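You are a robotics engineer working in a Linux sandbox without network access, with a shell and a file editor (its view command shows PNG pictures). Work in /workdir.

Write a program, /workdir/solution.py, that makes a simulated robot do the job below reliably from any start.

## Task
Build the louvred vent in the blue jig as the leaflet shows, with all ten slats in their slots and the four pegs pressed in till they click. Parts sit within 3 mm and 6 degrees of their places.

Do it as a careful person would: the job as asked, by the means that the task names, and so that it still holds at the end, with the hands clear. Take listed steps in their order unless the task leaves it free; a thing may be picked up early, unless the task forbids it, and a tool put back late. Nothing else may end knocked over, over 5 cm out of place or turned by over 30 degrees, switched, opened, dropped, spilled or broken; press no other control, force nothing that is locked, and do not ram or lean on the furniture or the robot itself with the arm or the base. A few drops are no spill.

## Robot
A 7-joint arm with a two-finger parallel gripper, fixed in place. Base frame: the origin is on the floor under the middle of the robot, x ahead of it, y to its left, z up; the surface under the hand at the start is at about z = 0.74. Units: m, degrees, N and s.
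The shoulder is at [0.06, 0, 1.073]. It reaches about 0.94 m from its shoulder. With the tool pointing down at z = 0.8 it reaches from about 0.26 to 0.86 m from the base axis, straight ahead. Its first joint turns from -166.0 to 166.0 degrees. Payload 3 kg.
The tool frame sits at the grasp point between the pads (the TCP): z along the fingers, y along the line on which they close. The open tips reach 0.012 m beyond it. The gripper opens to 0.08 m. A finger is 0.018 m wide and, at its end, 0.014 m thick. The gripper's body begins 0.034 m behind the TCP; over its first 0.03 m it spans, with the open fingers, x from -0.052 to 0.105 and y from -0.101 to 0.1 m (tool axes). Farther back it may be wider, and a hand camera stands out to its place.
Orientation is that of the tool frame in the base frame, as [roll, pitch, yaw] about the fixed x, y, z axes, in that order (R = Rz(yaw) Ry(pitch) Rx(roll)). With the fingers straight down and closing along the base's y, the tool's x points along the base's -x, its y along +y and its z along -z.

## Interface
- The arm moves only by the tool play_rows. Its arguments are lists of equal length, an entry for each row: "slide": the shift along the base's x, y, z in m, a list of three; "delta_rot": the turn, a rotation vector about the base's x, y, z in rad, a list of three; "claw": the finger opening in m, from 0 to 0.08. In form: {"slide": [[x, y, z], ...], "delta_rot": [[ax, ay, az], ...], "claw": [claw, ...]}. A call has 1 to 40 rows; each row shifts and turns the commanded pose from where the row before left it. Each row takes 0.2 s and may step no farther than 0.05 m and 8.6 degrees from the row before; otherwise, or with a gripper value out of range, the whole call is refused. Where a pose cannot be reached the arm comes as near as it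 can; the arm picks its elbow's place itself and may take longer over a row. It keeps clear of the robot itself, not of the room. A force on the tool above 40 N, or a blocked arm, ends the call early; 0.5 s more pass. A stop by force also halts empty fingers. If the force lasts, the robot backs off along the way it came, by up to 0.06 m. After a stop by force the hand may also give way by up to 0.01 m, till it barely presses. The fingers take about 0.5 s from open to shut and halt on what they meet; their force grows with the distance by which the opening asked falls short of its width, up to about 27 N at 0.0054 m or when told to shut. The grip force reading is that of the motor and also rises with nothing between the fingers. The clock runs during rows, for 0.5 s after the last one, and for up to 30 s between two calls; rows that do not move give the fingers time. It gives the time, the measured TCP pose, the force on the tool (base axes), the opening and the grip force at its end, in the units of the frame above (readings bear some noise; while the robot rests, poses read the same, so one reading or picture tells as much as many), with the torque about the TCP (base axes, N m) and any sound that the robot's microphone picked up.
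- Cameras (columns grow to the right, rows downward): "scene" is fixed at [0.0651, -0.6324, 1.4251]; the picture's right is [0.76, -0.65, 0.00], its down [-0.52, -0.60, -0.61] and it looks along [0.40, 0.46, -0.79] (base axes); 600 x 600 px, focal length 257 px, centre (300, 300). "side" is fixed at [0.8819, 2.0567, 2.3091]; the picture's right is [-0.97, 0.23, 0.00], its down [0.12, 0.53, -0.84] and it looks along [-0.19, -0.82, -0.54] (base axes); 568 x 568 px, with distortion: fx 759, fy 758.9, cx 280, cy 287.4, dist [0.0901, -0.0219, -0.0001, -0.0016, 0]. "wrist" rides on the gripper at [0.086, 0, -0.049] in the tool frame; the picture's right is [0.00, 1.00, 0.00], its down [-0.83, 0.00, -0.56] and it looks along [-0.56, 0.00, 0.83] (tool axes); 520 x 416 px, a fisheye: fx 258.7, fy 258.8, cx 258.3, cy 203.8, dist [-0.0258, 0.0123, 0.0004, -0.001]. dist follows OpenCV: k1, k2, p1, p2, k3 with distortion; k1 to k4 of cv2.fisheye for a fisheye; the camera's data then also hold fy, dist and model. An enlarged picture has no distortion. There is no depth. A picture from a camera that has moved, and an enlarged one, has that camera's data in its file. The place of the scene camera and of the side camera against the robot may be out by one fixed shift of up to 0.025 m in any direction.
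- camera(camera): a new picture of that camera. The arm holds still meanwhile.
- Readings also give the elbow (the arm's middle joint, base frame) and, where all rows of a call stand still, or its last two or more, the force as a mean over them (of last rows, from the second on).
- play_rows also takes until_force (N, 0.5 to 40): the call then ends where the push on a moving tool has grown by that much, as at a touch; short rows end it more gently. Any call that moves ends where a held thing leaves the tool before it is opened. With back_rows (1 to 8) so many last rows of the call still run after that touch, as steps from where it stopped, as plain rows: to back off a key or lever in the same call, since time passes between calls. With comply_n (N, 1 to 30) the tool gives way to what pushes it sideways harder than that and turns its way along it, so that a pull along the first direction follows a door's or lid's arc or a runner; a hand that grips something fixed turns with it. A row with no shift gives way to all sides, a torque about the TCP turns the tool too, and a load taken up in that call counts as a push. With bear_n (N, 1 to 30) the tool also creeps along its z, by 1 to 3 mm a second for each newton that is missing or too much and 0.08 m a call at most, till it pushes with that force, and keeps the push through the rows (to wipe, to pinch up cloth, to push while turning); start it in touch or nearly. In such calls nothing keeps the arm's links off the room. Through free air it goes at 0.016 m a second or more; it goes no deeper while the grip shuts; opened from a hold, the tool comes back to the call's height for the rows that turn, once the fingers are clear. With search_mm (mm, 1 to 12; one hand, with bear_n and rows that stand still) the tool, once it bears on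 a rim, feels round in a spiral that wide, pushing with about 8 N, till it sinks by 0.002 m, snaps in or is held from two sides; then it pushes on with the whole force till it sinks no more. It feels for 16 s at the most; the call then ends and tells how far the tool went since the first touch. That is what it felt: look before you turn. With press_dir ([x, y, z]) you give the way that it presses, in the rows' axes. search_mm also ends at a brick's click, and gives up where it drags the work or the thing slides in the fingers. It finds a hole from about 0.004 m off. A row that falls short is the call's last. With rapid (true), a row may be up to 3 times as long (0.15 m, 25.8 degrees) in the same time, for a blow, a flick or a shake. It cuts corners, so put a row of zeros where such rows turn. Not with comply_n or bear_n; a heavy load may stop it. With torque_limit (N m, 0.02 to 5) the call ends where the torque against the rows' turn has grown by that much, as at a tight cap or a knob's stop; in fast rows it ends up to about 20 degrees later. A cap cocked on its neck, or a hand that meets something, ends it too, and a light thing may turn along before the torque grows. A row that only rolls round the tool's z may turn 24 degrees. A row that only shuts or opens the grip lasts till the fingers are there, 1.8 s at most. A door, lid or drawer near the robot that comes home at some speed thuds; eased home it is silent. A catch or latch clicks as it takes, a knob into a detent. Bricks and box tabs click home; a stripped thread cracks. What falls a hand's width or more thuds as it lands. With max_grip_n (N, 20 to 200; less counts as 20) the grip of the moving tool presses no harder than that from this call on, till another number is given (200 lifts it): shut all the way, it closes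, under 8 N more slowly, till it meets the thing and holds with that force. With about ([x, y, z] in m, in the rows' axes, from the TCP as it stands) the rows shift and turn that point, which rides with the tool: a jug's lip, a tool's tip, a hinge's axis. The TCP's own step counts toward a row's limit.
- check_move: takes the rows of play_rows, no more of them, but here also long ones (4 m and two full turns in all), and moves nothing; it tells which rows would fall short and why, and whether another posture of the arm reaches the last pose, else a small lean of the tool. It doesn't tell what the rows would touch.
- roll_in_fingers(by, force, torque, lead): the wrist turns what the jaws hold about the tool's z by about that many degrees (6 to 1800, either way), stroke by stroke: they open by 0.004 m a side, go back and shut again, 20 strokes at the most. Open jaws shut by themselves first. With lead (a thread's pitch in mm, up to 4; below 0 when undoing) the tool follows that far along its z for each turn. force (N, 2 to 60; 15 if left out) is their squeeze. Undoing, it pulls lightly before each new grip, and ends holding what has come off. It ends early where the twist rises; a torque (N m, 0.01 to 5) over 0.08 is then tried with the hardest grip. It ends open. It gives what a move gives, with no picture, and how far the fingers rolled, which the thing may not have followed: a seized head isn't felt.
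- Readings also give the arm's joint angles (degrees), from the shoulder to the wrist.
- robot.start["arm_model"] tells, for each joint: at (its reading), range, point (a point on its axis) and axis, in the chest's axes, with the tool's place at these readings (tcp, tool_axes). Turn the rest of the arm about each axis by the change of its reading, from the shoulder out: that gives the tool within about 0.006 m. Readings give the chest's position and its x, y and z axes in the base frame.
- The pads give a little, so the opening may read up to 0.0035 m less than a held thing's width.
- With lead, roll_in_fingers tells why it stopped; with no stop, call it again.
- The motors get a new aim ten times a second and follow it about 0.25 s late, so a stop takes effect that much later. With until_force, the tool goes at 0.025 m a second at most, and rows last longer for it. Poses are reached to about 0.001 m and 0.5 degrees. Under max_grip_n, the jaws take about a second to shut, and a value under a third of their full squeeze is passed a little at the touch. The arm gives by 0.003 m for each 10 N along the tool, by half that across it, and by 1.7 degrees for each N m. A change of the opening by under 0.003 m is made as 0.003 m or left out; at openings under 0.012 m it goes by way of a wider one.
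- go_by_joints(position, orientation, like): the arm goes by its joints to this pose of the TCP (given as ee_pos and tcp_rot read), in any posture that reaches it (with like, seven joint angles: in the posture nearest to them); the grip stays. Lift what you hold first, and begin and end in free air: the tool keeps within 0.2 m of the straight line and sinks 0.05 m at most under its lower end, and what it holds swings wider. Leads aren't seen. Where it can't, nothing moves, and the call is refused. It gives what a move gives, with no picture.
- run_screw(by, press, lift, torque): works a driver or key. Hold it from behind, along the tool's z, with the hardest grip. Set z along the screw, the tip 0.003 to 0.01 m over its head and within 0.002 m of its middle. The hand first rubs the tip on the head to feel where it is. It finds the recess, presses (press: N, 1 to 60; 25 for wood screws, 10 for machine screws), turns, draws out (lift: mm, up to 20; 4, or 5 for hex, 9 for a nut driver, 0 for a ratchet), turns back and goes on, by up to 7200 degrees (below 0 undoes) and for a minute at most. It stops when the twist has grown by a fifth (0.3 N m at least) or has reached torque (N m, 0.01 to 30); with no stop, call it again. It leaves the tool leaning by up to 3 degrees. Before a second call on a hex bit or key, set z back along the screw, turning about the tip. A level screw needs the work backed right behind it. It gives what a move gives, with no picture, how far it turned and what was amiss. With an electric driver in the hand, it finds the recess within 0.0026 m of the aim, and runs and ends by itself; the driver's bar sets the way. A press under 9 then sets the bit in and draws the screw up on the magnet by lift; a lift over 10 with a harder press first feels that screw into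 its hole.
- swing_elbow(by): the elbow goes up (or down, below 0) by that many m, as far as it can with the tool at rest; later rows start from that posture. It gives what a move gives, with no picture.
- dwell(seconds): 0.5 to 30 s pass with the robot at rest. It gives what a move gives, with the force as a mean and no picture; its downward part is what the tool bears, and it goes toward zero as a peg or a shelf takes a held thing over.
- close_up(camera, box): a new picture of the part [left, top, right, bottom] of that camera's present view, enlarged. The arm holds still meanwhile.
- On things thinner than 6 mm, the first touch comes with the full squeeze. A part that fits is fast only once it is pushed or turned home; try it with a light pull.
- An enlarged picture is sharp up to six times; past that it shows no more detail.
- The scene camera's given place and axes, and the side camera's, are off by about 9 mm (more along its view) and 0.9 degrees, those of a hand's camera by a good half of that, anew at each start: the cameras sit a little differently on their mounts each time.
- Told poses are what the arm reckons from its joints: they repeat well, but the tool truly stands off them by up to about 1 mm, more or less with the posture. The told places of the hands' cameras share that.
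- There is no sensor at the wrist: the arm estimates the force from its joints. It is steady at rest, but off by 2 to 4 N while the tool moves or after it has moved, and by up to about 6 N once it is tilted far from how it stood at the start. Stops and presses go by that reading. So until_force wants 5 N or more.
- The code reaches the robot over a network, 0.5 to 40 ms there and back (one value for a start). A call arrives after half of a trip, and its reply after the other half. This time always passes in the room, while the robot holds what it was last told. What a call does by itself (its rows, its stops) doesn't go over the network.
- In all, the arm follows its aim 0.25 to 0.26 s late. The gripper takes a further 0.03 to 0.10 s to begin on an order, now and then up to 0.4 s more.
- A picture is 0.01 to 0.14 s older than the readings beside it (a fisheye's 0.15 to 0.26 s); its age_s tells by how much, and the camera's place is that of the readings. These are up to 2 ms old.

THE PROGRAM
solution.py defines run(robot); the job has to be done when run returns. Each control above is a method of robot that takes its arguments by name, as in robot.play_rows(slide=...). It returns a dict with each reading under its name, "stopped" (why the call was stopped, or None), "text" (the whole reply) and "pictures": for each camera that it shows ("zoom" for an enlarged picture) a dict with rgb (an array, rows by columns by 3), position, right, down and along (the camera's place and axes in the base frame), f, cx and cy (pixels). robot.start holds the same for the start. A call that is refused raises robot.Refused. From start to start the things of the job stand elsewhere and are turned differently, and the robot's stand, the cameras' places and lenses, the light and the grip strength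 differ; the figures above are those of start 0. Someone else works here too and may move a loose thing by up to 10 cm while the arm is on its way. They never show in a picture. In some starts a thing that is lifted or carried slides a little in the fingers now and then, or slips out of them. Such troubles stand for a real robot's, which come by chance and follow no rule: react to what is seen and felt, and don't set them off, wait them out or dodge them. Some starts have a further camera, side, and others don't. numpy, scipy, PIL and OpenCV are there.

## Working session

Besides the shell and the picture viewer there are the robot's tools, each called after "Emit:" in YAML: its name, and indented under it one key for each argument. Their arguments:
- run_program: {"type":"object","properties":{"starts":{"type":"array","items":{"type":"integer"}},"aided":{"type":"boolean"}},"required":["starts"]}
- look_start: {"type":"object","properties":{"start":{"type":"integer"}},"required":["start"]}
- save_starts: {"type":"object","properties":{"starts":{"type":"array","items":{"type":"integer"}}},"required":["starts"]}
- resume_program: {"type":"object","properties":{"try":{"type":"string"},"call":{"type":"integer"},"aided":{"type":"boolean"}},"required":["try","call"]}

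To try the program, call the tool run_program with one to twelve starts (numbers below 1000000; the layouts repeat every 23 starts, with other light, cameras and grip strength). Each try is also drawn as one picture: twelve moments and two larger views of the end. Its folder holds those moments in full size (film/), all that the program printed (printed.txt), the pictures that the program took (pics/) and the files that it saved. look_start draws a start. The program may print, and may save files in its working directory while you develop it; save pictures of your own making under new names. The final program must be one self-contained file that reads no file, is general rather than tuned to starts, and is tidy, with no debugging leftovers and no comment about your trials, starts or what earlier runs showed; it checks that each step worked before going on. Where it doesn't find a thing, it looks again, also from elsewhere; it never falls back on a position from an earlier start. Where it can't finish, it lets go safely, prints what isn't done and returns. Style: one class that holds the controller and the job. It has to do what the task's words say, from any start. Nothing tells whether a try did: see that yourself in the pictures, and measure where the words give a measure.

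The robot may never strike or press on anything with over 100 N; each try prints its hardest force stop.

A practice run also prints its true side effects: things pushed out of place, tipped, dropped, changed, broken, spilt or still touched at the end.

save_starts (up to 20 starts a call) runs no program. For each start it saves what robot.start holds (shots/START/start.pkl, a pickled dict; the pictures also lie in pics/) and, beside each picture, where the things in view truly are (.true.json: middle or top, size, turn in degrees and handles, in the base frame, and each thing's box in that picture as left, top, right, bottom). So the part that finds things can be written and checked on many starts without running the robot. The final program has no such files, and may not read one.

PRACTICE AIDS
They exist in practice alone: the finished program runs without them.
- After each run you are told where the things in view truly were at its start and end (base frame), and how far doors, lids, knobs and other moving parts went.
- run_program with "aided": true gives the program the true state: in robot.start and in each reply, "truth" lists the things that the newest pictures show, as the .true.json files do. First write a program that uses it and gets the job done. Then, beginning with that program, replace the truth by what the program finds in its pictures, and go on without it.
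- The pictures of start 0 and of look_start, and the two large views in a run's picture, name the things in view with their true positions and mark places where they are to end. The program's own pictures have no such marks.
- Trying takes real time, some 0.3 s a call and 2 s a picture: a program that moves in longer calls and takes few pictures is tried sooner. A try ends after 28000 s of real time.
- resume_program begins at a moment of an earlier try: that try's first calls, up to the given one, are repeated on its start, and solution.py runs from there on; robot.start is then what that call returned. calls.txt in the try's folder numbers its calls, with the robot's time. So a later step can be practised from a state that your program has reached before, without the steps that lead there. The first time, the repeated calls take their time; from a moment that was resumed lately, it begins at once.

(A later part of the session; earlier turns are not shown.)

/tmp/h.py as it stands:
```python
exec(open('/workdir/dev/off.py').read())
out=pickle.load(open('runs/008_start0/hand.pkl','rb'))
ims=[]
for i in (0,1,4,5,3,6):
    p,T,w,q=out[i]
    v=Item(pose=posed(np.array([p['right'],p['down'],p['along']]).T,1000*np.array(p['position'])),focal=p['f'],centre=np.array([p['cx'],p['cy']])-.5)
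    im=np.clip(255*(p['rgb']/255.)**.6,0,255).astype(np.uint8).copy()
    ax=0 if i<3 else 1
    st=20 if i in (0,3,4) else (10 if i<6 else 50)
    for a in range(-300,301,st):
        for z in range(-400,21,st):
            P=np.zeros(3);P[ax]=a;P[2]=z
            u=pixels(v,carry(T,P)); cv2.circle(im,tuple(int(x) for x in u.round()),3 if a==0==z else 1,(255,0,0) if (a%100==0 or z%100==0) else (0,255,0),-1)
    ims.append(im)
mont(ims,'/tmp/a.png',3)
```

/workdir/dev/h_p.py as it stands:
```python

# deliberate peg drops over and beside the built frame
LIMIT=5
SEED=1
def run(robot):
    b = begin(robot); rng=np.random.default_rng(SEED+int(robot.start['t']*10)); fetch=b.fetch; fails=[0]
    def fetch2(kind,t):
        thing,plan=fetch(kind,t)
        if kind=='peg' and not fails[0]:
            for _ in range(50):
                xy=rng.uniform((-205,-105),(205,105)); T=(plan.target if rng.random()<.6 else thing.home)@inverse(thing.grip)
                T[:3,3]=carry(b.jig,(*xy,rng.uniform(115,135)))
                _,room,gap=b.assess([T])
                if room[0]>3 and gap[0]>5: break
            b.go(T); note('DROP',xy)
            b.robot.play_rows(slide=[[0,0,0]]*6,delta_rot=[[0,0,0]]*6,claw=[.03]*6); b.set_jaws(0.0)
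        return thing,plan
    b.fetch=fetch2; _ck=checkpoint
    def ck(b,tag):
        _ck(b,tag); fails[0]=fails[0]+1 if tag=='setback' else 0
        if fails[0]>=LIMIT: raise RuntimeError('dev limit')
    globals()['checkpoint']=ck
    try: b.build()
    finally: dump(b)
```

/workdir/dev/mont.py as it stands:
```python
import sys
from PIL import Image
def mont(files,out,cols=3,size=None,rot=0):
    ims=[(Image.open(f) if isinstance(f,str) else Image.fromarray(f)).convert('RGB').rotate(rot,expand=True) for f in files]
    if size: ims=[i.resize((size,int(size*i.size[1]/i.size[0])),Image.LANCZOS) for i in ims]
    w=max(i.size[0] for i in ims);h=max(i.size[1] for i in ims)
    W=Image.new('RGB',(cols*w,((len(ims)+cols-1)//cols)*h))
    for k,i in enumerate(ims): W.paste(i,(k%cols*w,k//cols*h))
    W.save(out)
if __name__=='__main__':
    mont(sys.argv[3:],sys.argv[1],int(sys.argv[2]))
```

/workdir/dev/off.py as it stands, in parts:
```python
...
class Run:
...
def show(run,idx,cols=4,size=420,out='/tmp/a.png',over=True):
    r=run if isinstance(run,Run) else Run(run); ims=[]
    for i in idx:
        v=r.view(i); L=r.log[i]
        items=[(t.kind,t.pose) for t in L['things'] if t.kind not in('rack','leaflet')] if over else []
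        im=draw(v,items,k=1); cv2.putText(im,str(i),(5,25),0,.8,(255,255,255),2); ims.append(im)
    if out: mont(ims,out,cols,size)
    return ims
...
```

```bash
cd /workdir; for r in 045_start46 046_start49; do echo == $r; grep -a -e DROP -e SETB -e inspect -e shove -e 'move aside' -e 'pick peg' -e pressed -e 'still there' runs/$r/notes.txt | cut -c1-130 | head -22; done; cat > /tmp/t.py <<'E'
exec(open('/workdir/dev/off.py').read())
import re
n=open('runs/045_start46/notes.txt').read(); a=[int(m) for m in re.findall(r'pick peg (\d+)',n)][-1:]; c=[int(m) for m in re.findall(r'inspect peg (\d+)',n)][:4]
r=Run('045_start46'); print(len(r.files),len(r.log))
ims=show(r,a+c,out=None)
ims.append(cv2.imread(sorted(glob.glob('runs/045_start46/film/*'))[-1])[...,::-1].copy())
mont(ims,'/tmp/a.png',3,460)
E
python3 /tmp/t.py
```

```text
== 045_start46
[658] pick peg 0 share 0.04 0.03 (0.24 -1.83 2.33 -0.78 0 0.08) 30 (-7.1 0 9.19 0 -50 0)
[658] SETBACK the peg is no longer where it was
[681] still there? block 0.14 1.46
[681] still there? block 0.17 4.09
[681] still there? peg 0.0 0.0
[684] inspect block 11 0.0 (-660 468 -8.8 -0 -0 87.06) 0 from (-660 468 -8.8 -0 -0 87.06)
[687] inspect block 14 0.0 (-548 338 -8.8 0 0 135.43) 0 from (-548 338 -8.8 0 0 135.43)
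[694] inspect block 17 0.3 (210.61 -234.46 34.62 2.61 -0.8 56.52) 0 from (208 -234 39.2 -0 -0 48.37)
[700] inspect block 20 0.44 (250.2 -216.28 3.77 0.37 -0.15 136.04) 0 from (250 -218 3.2 0 0 135.43)
[707] inspect peg 23 0.03 (222.38 -191.95 3.95 -13.54 -95.96 -8.96) 0 from (257.61 -189.85 -0.85 15.43 82.98 -17.14)
[707] SETBACK the peg was not found again
[738] inspect block 36 0.34 (272.21 -237.88 61.13 15.54 -6.04 135.16) 0 from (280 -234 51.2 0 0 135.43)
[744] inspect block 39 0.39 (271.48 -237.12 2.72 0.09 -0.04 135.89) 0 from (272 -236 27.2 0 0 135.43)
[750] inspect block 42 0.37 (264.18 -225.89 -6.92 -0.98 -4.69 135.87) 0 from (262 -234 -8.8 0 0 135.43)
[756] inspect block 45 0.42 (250.03 -216.15 3.32 0.45 -0.18 136.02) 0 from (250 -216 15.2 0 0 135.43)
[763] inspect peg 48 0.02 (220.74 -192.56 -0.13 -18.87 -95.4 -16.45) 0 from (257.61 -189.85 -0.85 15.43 82.98 -17.14)
[763] SETBACK the peg was not found again
[792] inspect block 61 0.39 (390.45 -33.72 12.06 -0.33 -0.83 139.67) 0 from (392 -36 -8.8 0 0 135.43)
[799] inspect block 64 0.43 (266.58 -229.49 2.41 -1.27 -3.86 135.91) 0 from (264 -234 3.2 0 0 135.43)
[806] inspect block 67 0.36 (249.74 -215.79 55.4 10.35 -4.73 135.66) 0 from (242 -210 51.2 0 0 135.43)
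[809] inspect block 70 0.0 (-590 292 -8.8 0 0 135.43) 0 from (-590 292 -8.8 0 0 135.43)
[816] inspect peg 73 0.02 (221.27 -191.61 0.65 -18.62 -95.73 -16.16) 0 from (257.61 -189.85 -0.85 15.43 82.98 -17.14)
== 046_start49
[655] pick peg 1 share 0.89 0.88 (0.02 0.47 0.16 -0.09 -0 0.01) 30 (-7.1 0 9.19 0 -50 0)
[666] DROP (-122.37 41.21)
[668] SETBACK the peg slipped out of the fingers
[701] inspect peg 13 0.05 (-139.58 42.62 73.25 0.78 1.48 -59.86) 0 from (-118.98 34.52 79.08 -0.11 -0.06 -59.95)
[708] inspect peg 16 0.9 (-214.74 -2.55 8.34 -78.36 55.88 88.11) 0 from (-214.79 -2.84 11.15 -78.49 54.96 87.17)
[710] move aside peg (-214.74 -2.55 8.34 -78.7 54.92 87.25) None
[713] pick peg 20 share 0.71 0.71 (0.02 -0.19 0.17 -0.01 0 0) 30 (-7.1 0 9.19 0 -50 0)
[745]   pressed True (0.07 -0.01 -0.34) 20.7 18
[749] move aside peg (-214.74 -2.55 8.34 -78.7 54.92 87.25) None
[751] pick peg 24 share 0.91 0.9 (0.05 0.1 0.48 0.01 0 -0) 30 (-7.1 0 9.19 0 -50 0)
[764] DROP (-30.56 88.56)
[766] SETBACK the peg slipped out of the fingers
[801] inspect peg 36 0.08 (-40.57 80.26 85.88 11.16 21.88 -132.56) 0 from (-36.85 82.92 94.74 0.1 -0.22 -135.25)
[808] inspect peg 39 0.87 (-98.83 147.06 0.19 -89.7 48.99 52.59) 0 from (-100.43 147.79 -0.85 -71.72 60.18 79.66)
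[810] move aside peg (-214.74 -2.55 8.34 -78.7 54.92 87.25) None
[810] move aside peg (-98.83 147.06 0.19 -79.97 70.73 70.59) (-179.12 177.2 -0.85 -108.05 21.97 120)
[813] pick peg 43 share 0.83 0.83 (-0.02 0.13 0.17 0.17 -0 0.02) 30 (-9.45 0 12.99 0 -84 0)
[837] pick peg 47 share 0.93 0.93 (-0.11 2.34 -1.01 0.04 -0 -0) 30 (-7.1 0 9.19 0 -50 0)
[874]   pressed True (0.05 0.54 -0.64) 23.3 18
[876] move aside peg (-214.74 -2.55 8.34 -78.7 54.92 87.25) None
[878] pick peg 50 share 0.87 0.87 (0.05 -0.03 0.48 0.06 0 -0.01) 30 (-7.1 0 9.19 0 -50 0)
[890] DROP (60.8 87.75)
101 101
```

View /tmp/a.png

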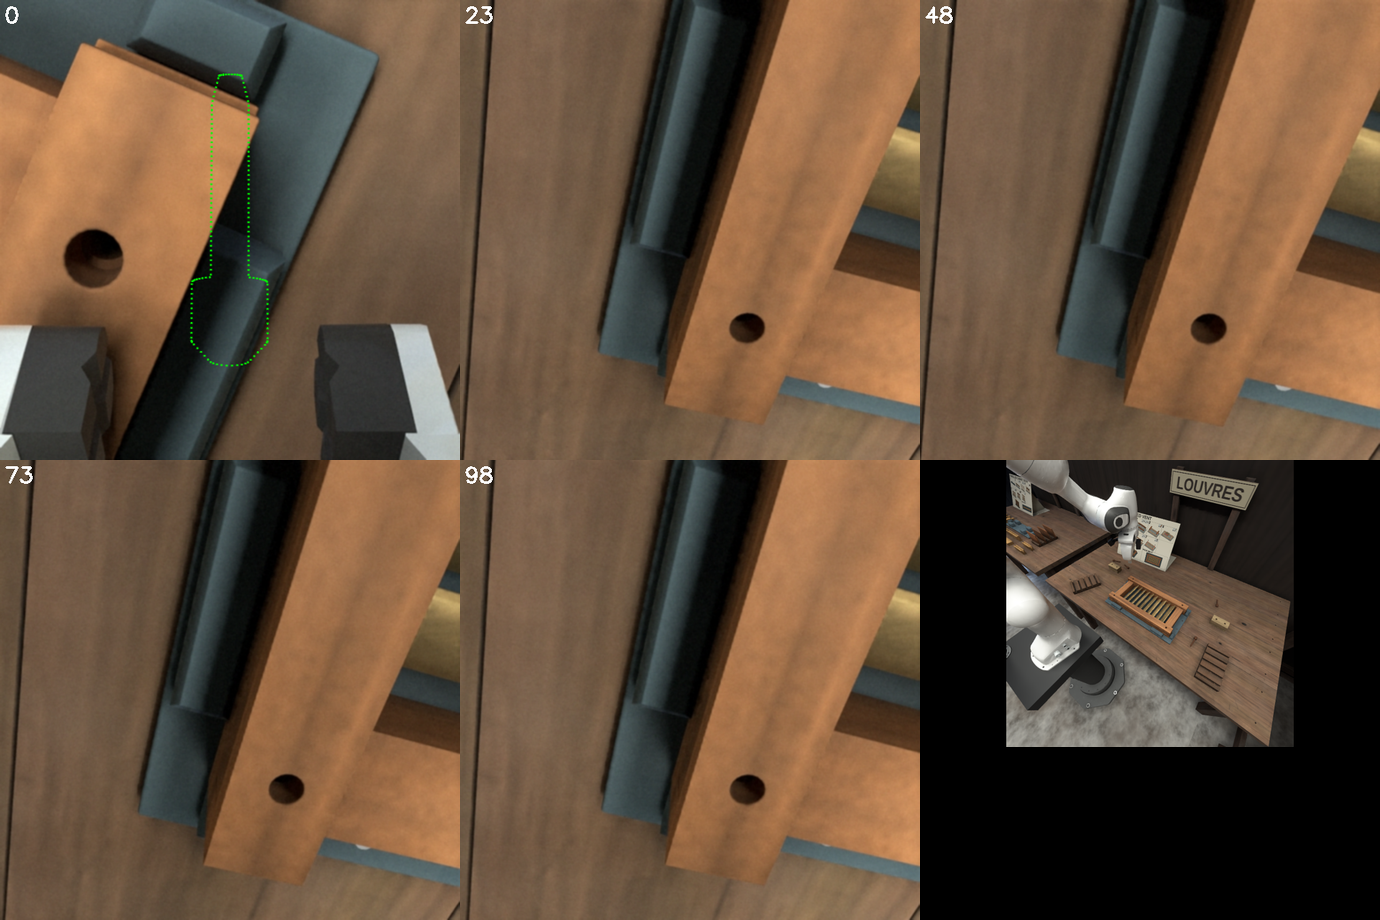

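```bash
cd /workdir && wc -l src/*.py && cat dev/build.sh && cat dev/h_t.py
```

```text
   107 src/a_head.py
   338 src/b_shapes.py
   298 src/c_vision.py
   260 src/d_arm.py
   338 src/e_look.py
   609 src/f_job.py
  1950 total
#!/bin/bash
cd /workdir; cat src/*.py > solution.py
for h in "$@"; do cat dev/h_$h.py >> solution.py; done
python3 -c "import solution"

LIMIT=5
STEPS=99
def run(robot):
    b = begin(robot); resumed=CALLS[0]
    _ck=checkpoint; fails=[0]; first=b.done
    def ck(b,tag):
        _ck(b,tag); fails[0]=fails[0]+1 if tag=='setback' else 0
        if fails[0]>=LIMIT or (b.done-first>=STEPS and first<14): raise KeyboardInterrupt
    globals()['checkpoint']=ck
    try:
        if resumed and (b.lost or b.held): b.attempt(b.recover,1)
        elif resumed: b.attempt(b.set_right)
        b.build()
    except KeyboardInterrupt: print('dev stop')
    finally: dump(b)
```

```bash
cd /workdir && ls && ls dev; bash dev/build.sh log t; rm -f notes.txt
```

```text
dev
pics
runs
shots
solution.py
src
start0
ba.py
base.py
build.sh
ed.py
farmap.py
final.py
h0.npy
h_c.py
h_hand.py
h_log.py
h_p.py
h_s.py
h_survey.py
h_t.py
h_x.py
insp.py
meas.py
mont.py
n.sh
nearmap.py
off.py
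plansim.py
slatlen.py
valid_031.py
worlds.pkl
worlds.py
```

Emit:
run_program:
  starts: [57,58,59,60,61,62,63,64,65]

```text
start 57: the program ran to its end; ended at 1559 s after 859 calls; force stops 0; side effects: none; picture: runs/047_start57/film.png
truly, at the start (base frame, m): near louvre stile middle [0.285, 0.489, 0.76], turned -136.0 degrees; dovetailed rail middle [0.164, 0.642, 0.76], turned 50.0 degrees; cover strip middle [0.341, 0.201, 0.746], turned -46.0 degrees; louvre slat middle [0.04, 0.473, 0.77], turned -98.0 degrees; louvre slat middle [0.06, 0.499, 0.77], turned -98.0 degrees; louvre slat middle [0.079, 0.526, 0.77], turned -96.0 degrees; louvre slat middle [0.099, 0.552, 0.77], turned -98.0 degrees; louvre slat middle [0.118, 0.579, 0.77], turned -98.0 degrees; far louvre stile middle [0.665, 0.109, 0.76], turned 46.0 degrees; dovetailed rail middle [0.791, 0.017, 0.76], turned 54.0 degrees; cover strip middle [0.59, 0.458, 0.746], turned -60.0 degrees; louvre slat middle [0.613, -0.104, 0.77], turned -132.0 degrees; louvre slat middle [0.638, -0.083, 0.77], turned -132.0 degrees; louvre slat middle [0.664, -0.062, 0.77], turned -132.0 degrees; louvre slat middle [0.689, -0.041, 0.77], turned -132.0 degrees; louvre slat middle [0.715, -0.02, 0.77], turned -132.0 degrees
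truly, at the end (base frame, m): near louvre stile middle [0.406, 0.251, 0.769], turned -45.0 degrees; dovetailed rail middle [0.344, 0.427, 0.769], turned -45.0 degrees; cover strip middle [0.406, 0.252, 0.795], turned -45.0 degrees; louvre slat middle [0.552, 0.219, 0.769], turned 135.0 degrees; louvre slat middle [0.433, 0.338, 0.769], turned 135.0 degrees; louvre slat middle [0.413, 0.357, 0.769], turned 135.0 degrees; louvre slat middle [0.393, 0.377, 0.769], turned 135.0 degrees; louvre slat middle [0.374, 0.398, 0.769], turned 135.0 degrees; far louvre stile middle [0.52, 0.365, 0.769], turned -45.0 degrees; dovetailed rail middle [0.582, 0.189, 0.769], turned -45.0 degrees; cover strip middle [0.52, 0.364, 0.795], turned -45.0 degrees; louvre slat middle [0.533, 0.239, 0.769], turned 135.0 degrees; louvre slat middle [0.512, 0.259, 0.769], turned 135.0 degrees; louvre slat middle [0.493, 0.279, 0.769], turned 135.0 degrees; louvre slat middle [0.472, 0.298, 0.769], turned 135.0 degrees; louvre slat middle [0.453, 0.318, 0.769], turned 135.0 degrees
Setback: the peg is no longer where it was.
Setback: the rail is no longer where it was.
The vent is built.

start 58: the program ran to its end; ended at 1474 s after 832 calls; force stops 0; side effects: none; picture: runs/047_start58/film.png
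truly, at the start (base frame, m): near louvre stile middle [0.517, 0.216, 0.76], turned 177.0 degrees; dovetailed rail middle [0.539, 0.399, 0.76], turned -7.0 degrees; cover strip middle [0.316, -0.07, 0.746], turned -87.0 degrees; louvre slat middle [0.325, 0.41, 0.77], turned 180.0 degrees; louvre slat middle [0.355, 0.398, 0.77], turned 180.0 degrees; louvre slat middle [0.386, 0.385, 0.77], turned 180.0 degrees; louvre slat middle [0.417, 0.373, 0.77], turned 180.0 degrees; louvre slat middle [0.447, 0.361, 0.77], turned 180.0 degrees; far louvre stile middle [0.505, -0.317, 0.76], turned 0.0 degrees; dovetailed rail middle [0.538, -0.461, 0.76], turned 12.0 degrees; cover strip middle [0.639, -0.083, 0.746], turned -87.0 degrees; louvre slat middle [0.319, -0.5, 0.77], turned 180.0 degrees; louvre slat middle [0.352, -0.498, 0.77], turned 180.0 degrees; louvre slat middle [0.385, -0.496, 0.77], turned 180.0 degrees; louvre slat middle [0.418, -0.495, 0.77], turned 180.0 degrees; louvre slat middle [0.451, -0.493, 0.77], turned 180.0 degrees
truly, at the end (base frame, m): near louvre stile middle [0.415, -0.06, 0.769], turned -90.0 degrees; dovetailed rail middle [0.495, 0.108, 0.769], turned -90.0 degrees; cover strip middle [0.575, -0.06, 0.795], turned -90.0 degrees; louvre slat middle [0.495, -0.185, 0.769], turned 90.0 degrees; louvre slat middle [0.495, -0.017, 0.769], turned 90.0 degrees; louvre slat middle [0.494, 0.011, 0.769], turned 90.0 degrees; louvre slat middle [0.495, 0.039, 0.769], turned 90.0 degrees; louvre slat middle [0.495, 0.067, 0.769], turned 90.0 degrees; far louvre stile middle [0.575, -0.059, 0.769], turned -90.0 degrees; dovetailed rail middle [0.495, -0.228, 0.769], turned -90.0 degrees; cover strip middle [0.415, -0.06, 0.795],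 turned 90.0 degrees; louvre slat middle [0.494, -0.157, 0.769], turned 90.0 degrees; louvre slat middle [0.495, -0.129, 0.769], turned 90.0 degrees; louvre slat middle [0.495, -0.101, 0.769], turned 90.0 degrees; louvre slat middle [0.495, -0.073, 0.769], turned 90.0 degrees; louvre slat middle [0.495, -0.045, 0.769], turned 90.0 degrees
Setback: the far stile slipped out of the fingers.
The vent is built.

start 59: the program ran to its end; ended at 1355 s after 762 calls; force stops 0; side effects: none; picture: runs/047_start59/film.png
truly, at the start (base frame, m): near louvre stile middle [0.508, 0.044, 0.76], turned 180.0 degrees; dovetailed rail middle [0.543, 0.179, 0.76], turned -7.0 degrees; cover strip middle [0.329, -0.216, 0.746], turned -86.0 degrees; louvre slat middle [0.341, 0.251, 0.77], turned 0.0 degrees; louvre slat middle [0.373, 0.242, 0.77], turned 0.0 degrees; louvre slat middle [0.405, 0.233, 0.77], turned 0.0 degrees; louvre slat middle [0.436, 0.224, 0.77], turned 0.0 degrees; louvre slat middle [0.468, 0.214, 0.77], turned 0.0 degrees; far louvre stile middle [0.701, -0.46, 0.76], turned 2.0 degrees; dovetailed rail middle [0.552, -0.654, 0.76], turned 3.0 degrees; cover strip middle [0.673, -0.199, 0.746], turned -92.0 degrees; louvre slat middle [0.349, -0.629, 0.77], turned 0.0 degrees; louvre slat middle [0.379, -0.642, 0.77], turned 0.0 degrees; louvre slat middle [0.41, -0.654, 0.77], turned 0.0 degrees; louvre slat middle [0.44, -0.667, 0.77], turned 0.0 degrees; louvre slat middle [0.471, -0.679, 0.77], turned 0.0 degrees
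truly, at the end (base frame, m): near louvre stile middle [0.415, -0.209, 0.769], turned -90.0 degrees; dovetailed rail middle [0.496, -0.042, 0.769], turned -90.0 degrees; cover strip middle [0.416, -0.21, 0.795], turned -90.0 degrees; louvre slat middle [0.495, -0.335, 0.769], turned 90.0 degrees; louvre slat middle [0.496, -0.167, 0.769], turned 90.0 degrees; louvre slat middle [0.495, -0.139, 0.769], turned 90.0 degrees; louvre slat middle [0.495, -0.111, 0.769], turned 90.0 degrees; louvre slat middle [0.496, -0.083, 0.769], turned 90.0 degrees; far louvre stile middle [0.575, -0.21, 0.769], turned -90.0 degrees; dovetailed rail middle [0.496, -0.378, 0.769], turned -90.0 degrees; cover strip middle [0.576, -0.21, 0.795], turned -90.0 degrees; louvre slat middle [0.495, -0.195, 0.769], turned 90.0 degrees; louvre slat middle [0.495, -0.223, 0.769], turned 90.0 degrees; louvre slat middle [0.496, -0.251, 0.769], turned 90.0 degrees; louvre slat middle [0.496, -0.279, 0.769], turned 90.0 degrees; louvre slat middle [0.495, -0.307, 0.769], turned 90.0 degrees
The vent is built.

start 60: the program ran to its end; ended at 875 s after 448 calls; force stops 1, the hardest at 40 N; side effects: none; picture: runs/047_start60/film.png
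truly, at the start (base frame, m): near louvre stile middle [0.52, 0.212, 0.76], turned 180.0 degrees; dovetailed rail middle [0.536, 0.388, 0.76], turned 8.0 degrees; cover strip middle [0.33, -0.02, 0.746], turned -91.0 degrees; louvre slat middle [0.308, 0.359, 0.77], turned 178.0 degrees; louvre slat middle [0.341, 0.357, 0.77], turned 178.0 degrees; louvre slat middle [0.374, 0.354, 0.77], turned 180.0 degrees; louvre slat middle [0.407, 0.352, 0.77], turned 178.0 degrees; louvre slat middle [0.439, 0.35, 0.77], turned 178.0 degrees; far louvre stile middle [0.505, -0.326, 0.76], turned 1.0 degrees; dovetailed rail middle [0.551, -0.497, 0.76], turned -3.0 degrees; cover strip middle [0.666, -0.083, 0.746], turned -88.0 degrees; louvre slat middle [0.314, -0.477, 0.77], turned -175.0 degrees; louvre slat middle [0.347, -0.474, 0.77], turned -175.0 degrees; louvre slat middle [0.38, -0.471, 0.77], turned -175.0 degrees; louvre slat middle [0.413, -0.468, 0.77], turned -175.0 degrees; louvre slat middle [0.445, -0.465, 0.77], turned -175.0 degrees
truly, at the end (base frame, m): near louvre stile middle [0.543, -0.08, 0.774], turned -90.0 degrees; dovetailed rail middle [0.536, 0.388, 0.76], turned 8.0 degrees; cover strip middle [0.329, -0.13, 0.746], turned -91.0 degrees; louvre slat middle [0.308, 0.359, 0.77], turned 178.0 degrees; louvre slat middle [0.341, 0.357, 0.77], turned 178.0 degrees; louvre slat middle [0.374, 0.354, 0.77], turned 180.0 degrees; louvre slat middle [0.407, 0.352, 0.77], turned 178.0 degrees; louvre slat middle [0.439, 0.35, 0.77], turned 178.0 degrees; far louvre stile middle [0.575, -0.061, 0.769], turned -90.0 degrees; dovetailed rail middle [0.551, -0.497, 0.76], turned -3.0 degrees; cover strip middle [0.666, -0.083, 0.746], turned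 -88.0 degrees; louvre slat middle [0.314, -0.477, 0.77], turned -175.0 degrees; louvre slat middle [0.347, -0.474, 0.77], turned -175.0 degrees; louvre slat middle [0.38, -0.471, 0.77], turned -175.0 degrees; louvre slat middle [0.413, -0.468, 0.77], turned -175.0 degrees; louvre slat middle [0.445, -0.465, 0.77], turned -175.0 degrees
Setback: the near stile slipped out of the fingers.
Setback: no near stile can be taken.
Setback: no near stile can be taken.
Setback: no near stile can be taken.
Setback: no near stile can be taken.
dev stop

start 61: the program ran to its end; ended at 1431 s after 812 calls; force stops 0; side effects: none; picture: runs/047_start61/film.png
truly, at the start (base frame, m): near louvre stile middle [0.33, 0.456, 0.76], turned -136.0 degrees; dovetailed rail middle [0.245, 0.579, 0.76], turned 45.0 degrees; cover strip middle [0.389, 0.128, 0.746], turned -45.0 degrees; louvre slat middle [0.129, 0.43, 0.77], turned -135.0 degrees; louvre slat middle [0.135, 0.462, 0.77], turned -135.0 degrees; louvre slat middle [0.14, 0.495, 0.77], turned -135.0 degrees; louvre slat middle [0.146, 0.527, 0.77], turned -135.0 degrees; louvre slat middle [0.152, 0.56, 0.77], turned -135.0 degrees; far louvre stile middle [0.709, 0.098, 0.76], turned 45.0 degrees; dovetailed rail middle [0.849, -0.006, 0.76], turned 50.0 degrees; cover strip middle [0.615, 0.407, 0.746], turned -47.0 degrees; louvre slat middle [0.67, -0.128, 0.77], turned -135.0 degrees; louvre slat middle [0.69, -0.101, 0.77], turned -135.0 degrees; louvre slat middle [0.71, -0.075, 0.77], turned -135.0 degrees; louvre slat middle [0.73, -0.049, 0.77], turned -135.0 degrees; louvre slat middle [0.75, -0.023, 0.77], turned -135.0 degrees
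truly, at the end (base frame, m): near louvre stile middle [0.441, 0.216, 0.769], turned -45.0 degrees; dovetailed rail middle [0.379, 0.391, 0.769], turned -45.0 degrees; cover strip middle [0.441, 0.216, 0.795], turned -45.0 degrees; louvre slat middle [0.409, 0.362, 0.769], turned 135.0 degrees; louvre slat middle [0.428, 0.341, 0.769], turned 135.0 degrees; louvre slat middle [0.448, 0.322, 0.769], turned 135.0 degrees; louvre slat middle [0.567, 0.204, 0.769], turned 135.0 degrees; louvre slat middle [0.587, 0.183, 0.769], turned 135.0 degrees; far louvre stile middle [0.555, 0.329, 0.769], turned -45.0 degrees; dovetailed rail middle [0.617, 0.154, 0.769], turned -45.0 degrees; cover strip middle [0.555, 0.33, 0.795], turned -45.0 degrees; louvre slat middle [0.547, 0.223, 0.769], turned 135.0 degrees; louvre slat middle [0.528, 0.243, 0.769], turned 135.0 degrees; louvre slat middle [0.508, 0.263, 0.769], turned 135.0 degrees; louvre slat middle [0.488, 0.283, 0.769], turned 135.0 degrees; louvre slat middle [0.468, 0.302, 0.769], turned 135.0 degrees
The vent is built.

start 62: the program ran to its end; ended at 1415 s after 804 calls; force stops 0; side effects: none; picture: runs/047_start62/film.png
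truly, at the start (base frame, m): near louvre stile middle [0.47, 0.062, 0.76], turned 180.0 degrees; dovetailed rail middle [0.499, 0.226, 0.76], turned -4.0 degrees; cover strip middle [0.285, -0.211, 0.746], turned -91.0 degrees; louvre slat middle [0.293, 0.174, 0.77], turned 178.0 degrees; louvre slat middle [0.326, 0.172, 0.77], turned 178.0 degrees; louvre slat middle [0.359, 0.171, 0.77], turned 180.0 degrees; louvre slat middle [0.392, 0.169, 0.77], turned 177.0 degrees; louvre slat middle [0.425, 0.168, 0.77], turned 178.0 degrees; far louvre stile middle [0.47, -0.482, 0.76], turned 0.0 degrees; dovetailed rail middle [0.508, -0.659, 0.76], turned 0.0 degrees; cover strip middle [0.618, -0.202, 0.746], turned -78.0 degrees; louvre slat middle [0.277, -0.628, 0.77], turned 180.0 degrees; louvre slat middle [0.31, -0.627, 0.77], turned 180.0 degrees; louvre slat middle [0.343, -0.625, 0.77], turned 180.0 degrees; louvre slat middle [0.376, -0.624, 0.77], turned 180.0 degrees; louvre slat middle [0.409, -0.622, 0.77], turned 180.0 degrees
truly, at the end (base frame, m): near louvre stile middle [0.365, -0.21, 0.769], turned -90.0 degrees; dovetailed rail middle [0.446, -0.042, 0.769], turned -90.0 degrees; cover strip middle [0.365, -0.21, 0.795], turned -90.0 degrees; louvre slat middle [0.445, -0.336, 0.769], turned 90.0 degrees; louvre slat middle [0.445, -0.168, 0.769], turned 90.0 degrees; louvre slat middle [0.446, -0.14, 0.769], turned 90.0 degrees; louvre slat middle [0.445, -0.112, 0.769], turned 90.0 degrees; louvre slat middle [0.445, -0.084, 0.769], turned 90.0 degrees; far louvre stile middle [0.525, -0.21, 0.769], turned -90.0 degrees; dovetailed rail middle [0.445, -0.378, 0.769], turned -90.0 degrees; cover strip middle [0.525, -0.21, 0.795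], turned -90.0 degrees; louvre slat middle [0.446, -0.308, 0.769], turned 90.0 degrees; louvre slat middle [0.445, -0.28, 0.769], turned 90.0 degrees; louvre slat middle [0.446, -0.252, 0.769], turned 90.0 degrees; louvre slat middle [0.445, -0.224, 0.769], turned 90.0 degrees; louvre slat middle [0.446, -0.196, 0.769], turned 90.0 degrees
The vent is built.

start 63: the program ran to its end; ended at 1627 s after 913 calls; force stops 1, the hardest at 40 N; side effects: none; picture: runs/047_start63/film.png
truly, at the start (base frame, m): near louvre stile middle [0.447, 0.196, 0.76], turned 178.0 degrees; dovetailed rail middle [0.472, 0.41, 0.76], turned -1.0 degrees; cover strip middle [0.247, -0.086, 0.746], turned -89.0 degrees; louvre slat middle [0.284, 0.329, 0.77], turned 179.0 degrees; louvre slat middle [0.317, 0.329, 0.77], turned 180.0 degrees; louvre slat middle [0.35, 0.329, 0.77], turned -180.0 degrees; louvre slat middle [0.383, 0.328, 0.77], turned 179.0 degrees; louvre slat middle [0.416, 0.328, 0.77], turned 180.0 degrees; far louvre stile middle [0.502, -0.299, 0.76], turned 2.0 degrees; dovetailed rail middle [0.51, -0.506, 0.76], turned 1.0 degrees; cover strip middle [0.636, -0.04, 0.746], turned -82.0 degrees; louvre slat middle [0.265, -0.45, 0.77], turned -180.0 degrees; louvre slat middle [0.298, -0.452, 0.77], turned -180.0 degrees; louvre slat middle [0.331, -0.453, 0.77], turned -180.0 degrees; louvre slat middle [0.364, -0.455, 0.77], turned -180.0 degrees; louvre slat middle [0.397, -0.457, 0.77], turned -180.0 degrees
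truly, at the end (base frame, m): near louvre stile middle [0.365, -0.059, 0.769], turned -90.0 degrees; dovetailed rail middle [0.446, 0.109, 0.769], turned 90.0 degrees; cover strip middle [0.366, -0.06, 0.795], turned -90.0 degrees; louvre slat middle [0.445, -0.185, 0.769], turned 90.0 degrees; louvre slat middle [0.446, -0.017, 0.769], turned 90.0 degrees; louvre slat middle [0.446, 0.011, 0.769], turned 90.0 degrees; louvre slat middle [0.445, 0.039, 0.769], turned 90.0 degrees; louvre slat middle [0.445, 0.067, 0.769], turned 90.0 degrees; far louvre stile middle [0.525, -0.059, 0.769], turned -90.0 degrees; dovetailed rail middle [0.446, -0.228, 0.769], turned 90.0 degrees; cover strip middle [0.526, -0.06, 0.795], turned 90.0 degrees; louvre slat middle [0.445, -0.157, 0.769], turned 90.0 degrees; louvre slat middle [0.446, -0.129, 0.769], turned 90.0 degrees; louvre slat middle [0.446, -0.101, 0.769], turned 90.0 degrees; louvre slat middle [0.445, -0.073, 0.769], turned 90.0 degrees; louvre slat middle [0.446, -0.045, 0.769], turned 90.0 degrees
Setback: the rail slipped out of the fingers.
The vent is built.

start 64: the program ran to its end; ended at 1339 s after 762 calls; force stops 0; side effects: none; picture: runs/047_start64/film.png
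truly, at the start (base frame, m): near louvre stile middle [0.494, 0.04, 0.76], turned 178.0 degrees; dovetailed rail middle [0.482, 0.227, 0.76], turned 0.0 degrees; cover strip middle [0.267, -0.275, 0.746], turned -93.0 degrees; louvre slat middle [0.287, 0.185, 0.77], turned 90.0 degrees; louvre slat middle [0.32, 0.185, 0.77], turned 90.0 degrees; louvre slat middle [0.353, 0.184, 0.77], turned 0.0 degrees; louvre slat middle [0.386, 0.184, 0.77], turned 90.0 degrees; louvre slat middle [0.419, 0.184, 0.77], turned 90.0 degrees; far louvre stile middle [0.544, -0.474, 0.76], turned -180.0 degrees; dovetailed rail middle [0.483, -0.64, 0.76], turned -1.0 degrees; cover strip middle [0.596, -0.216, 0.746], turned -88.0 degrees; louvre slat middle [0.289, -0.638, 0.77], turned -180.0 degrees; louvre slat middle [0.322, -0.642, 0.77], turned -180.0 degrees; louvre slat middle [0.355, -0.646, 0.77], turned -180.0 degrees; louvre slat middle [0.387, -0.65, 0.77], turned -180.0 degrees; louvre slat middle [0.42, -0.654, 0.77], turned -180.0 degrees
truly, at the end (base frame, m): near louvre stile middle [0.365, -0.209, 0.769], turned -90.0 degrees; dovetailed rail middle [0.445, -0.042, 0.769], turned 90.0 degrees; cover strip middle [0.365, -0.21, 0.795], turned -90.0 degrees; louvre slat middle [0.445, -0.195, 0.769], turned 90.0 degrees; louvre slat middle [0.446, -0.167, 0.769], turned 90.0 degrees; louvre slat middle [0.445, -0.139, 0.769], turned 90.0 degrees; louvre slat middle [0.445, -0.111, 0.769], turned 90.0 degrees; louvre slat middle [0.445, -0.083, 0.769], turned 90.0 degrees; far louvre stile middle [0.525, -0.21, 0.769], turned -90.0 degrees; dovetailed rail middle [0.445, -0.378, 0.769], turned 90.0 degrees; cover strip middle [0.525, -0.21, 0.795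], turned -90.0 degrees; louvre slat middle [0.445, -0.335, 0.769], turned 90.0 degrees; louvre slat middle [0.445, -0.307, 0.769], turned 90.0 degrees; louvre slat middle [0.445, -0.279, 0.769], turned 90.0 degrees; louvre slat middle [0.445, -0.223, 0.769], turned 90.0 degrees; louvre slat middle [0.445, -0.251, 0.769], turned 90.0 degrees
The vent is built.

start 65: the program ran to its end; ended at 1440 s after 782 calls; force stops 0; side effects: none; picture: runs/047_start65/film.png
truly, at the start (base frame, m): near louvre stile middle [0.488, 0.093, 0.76], turned -178.0 degrees; dovetailed rail middle [0.584, 0.298, 0.76], turned 87.0 degrees; cover strip middle [0.303, -0.254, 0.746], turned -91.0 degrees; louvre slat middle [0.28, 0.232, 0.77], turned 178.0 degrees; louvre slat middle [0.313, 0.233, 0.77], turned 178.0 degrees; louvre slat middle [0.346, 0.234, 0.77], turned 180.0 degrees; louvre slat middle [0.379, 0.235, 0.77], turned 179.0 degrees; louvre slat middle [0.412, 0.236, 0.77], turned 179.0 degrees; far louvre stile middle [0.589, -0.425, 0.76], turned 2.0 degrees; dovetailed rail middle [0.498, -0.572, 0.76], turned -2.0 degrees; cover strip middle [0.649, -0.155, 0.746], turned -81.0 degrees; louvre slat middle [0.277, -0.587, 0.77], turned 180.0 degrees; louvre slat middle [0.31, -0.589, 0.77], turned 180.0 degrees; louvre slat middle [0.343, -0.591, 0.77], turned 180.0 degrees; louvre slat middle [0.376, -0.592, 0.77], turned 180.0 degrees; louvre slat middle [0.409, -0.594, 0.77], turned 180.0 degrees
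truly, at the end (base frame, m): near louvre stile middle [0.365, -0.159, 0.769], turned -90.0 degrees; dovetailed rail middle [0.446, 0.008, 0.769], turned 90.0 degrees; cover strip middle [0.366, -0.159, 0.795], turned 90.0 degrees; louvre slat middle [0.446, -0.145, 0.769], turned 90.0 degrees; louvre slat middle [0.445, -0.117, 0.769], turned 90.0 degrees; louvre slat middle [0.445, -0.089, 0.769], turned 90.0 degrees; louvre slat middle [0.445, -0.061, 0.769], turned 90.0 degrees; louvre slat middle [0.446, -0.033, 0.769], turned 90.0 degrees; far louvre stile middle [0.525, -0.159, 0.769], turned -90.0 degrees; dovetailed rail middle [0.446, -0.328, 0.769], turned 90.0 degrees; cover strip middle [0.526, -0.16, 0.795], turned -90.0 degrees; louvre slat middle [0.446, -0.285, 0.769], turned 90.0 degrees; louvre slat middle [0.446, -0.257, 0.769], turned 90.0 degrees; louvre slat middle [0.446, -0.229, 0.769], turned 90.0 degrees; louvre slat middle [0.446, -0.201, 0.769], turned 90.0 degrees; louvre slat middle [0.445, -0.173, 0.769], turned 90.0 degrees
The vent is built.
```

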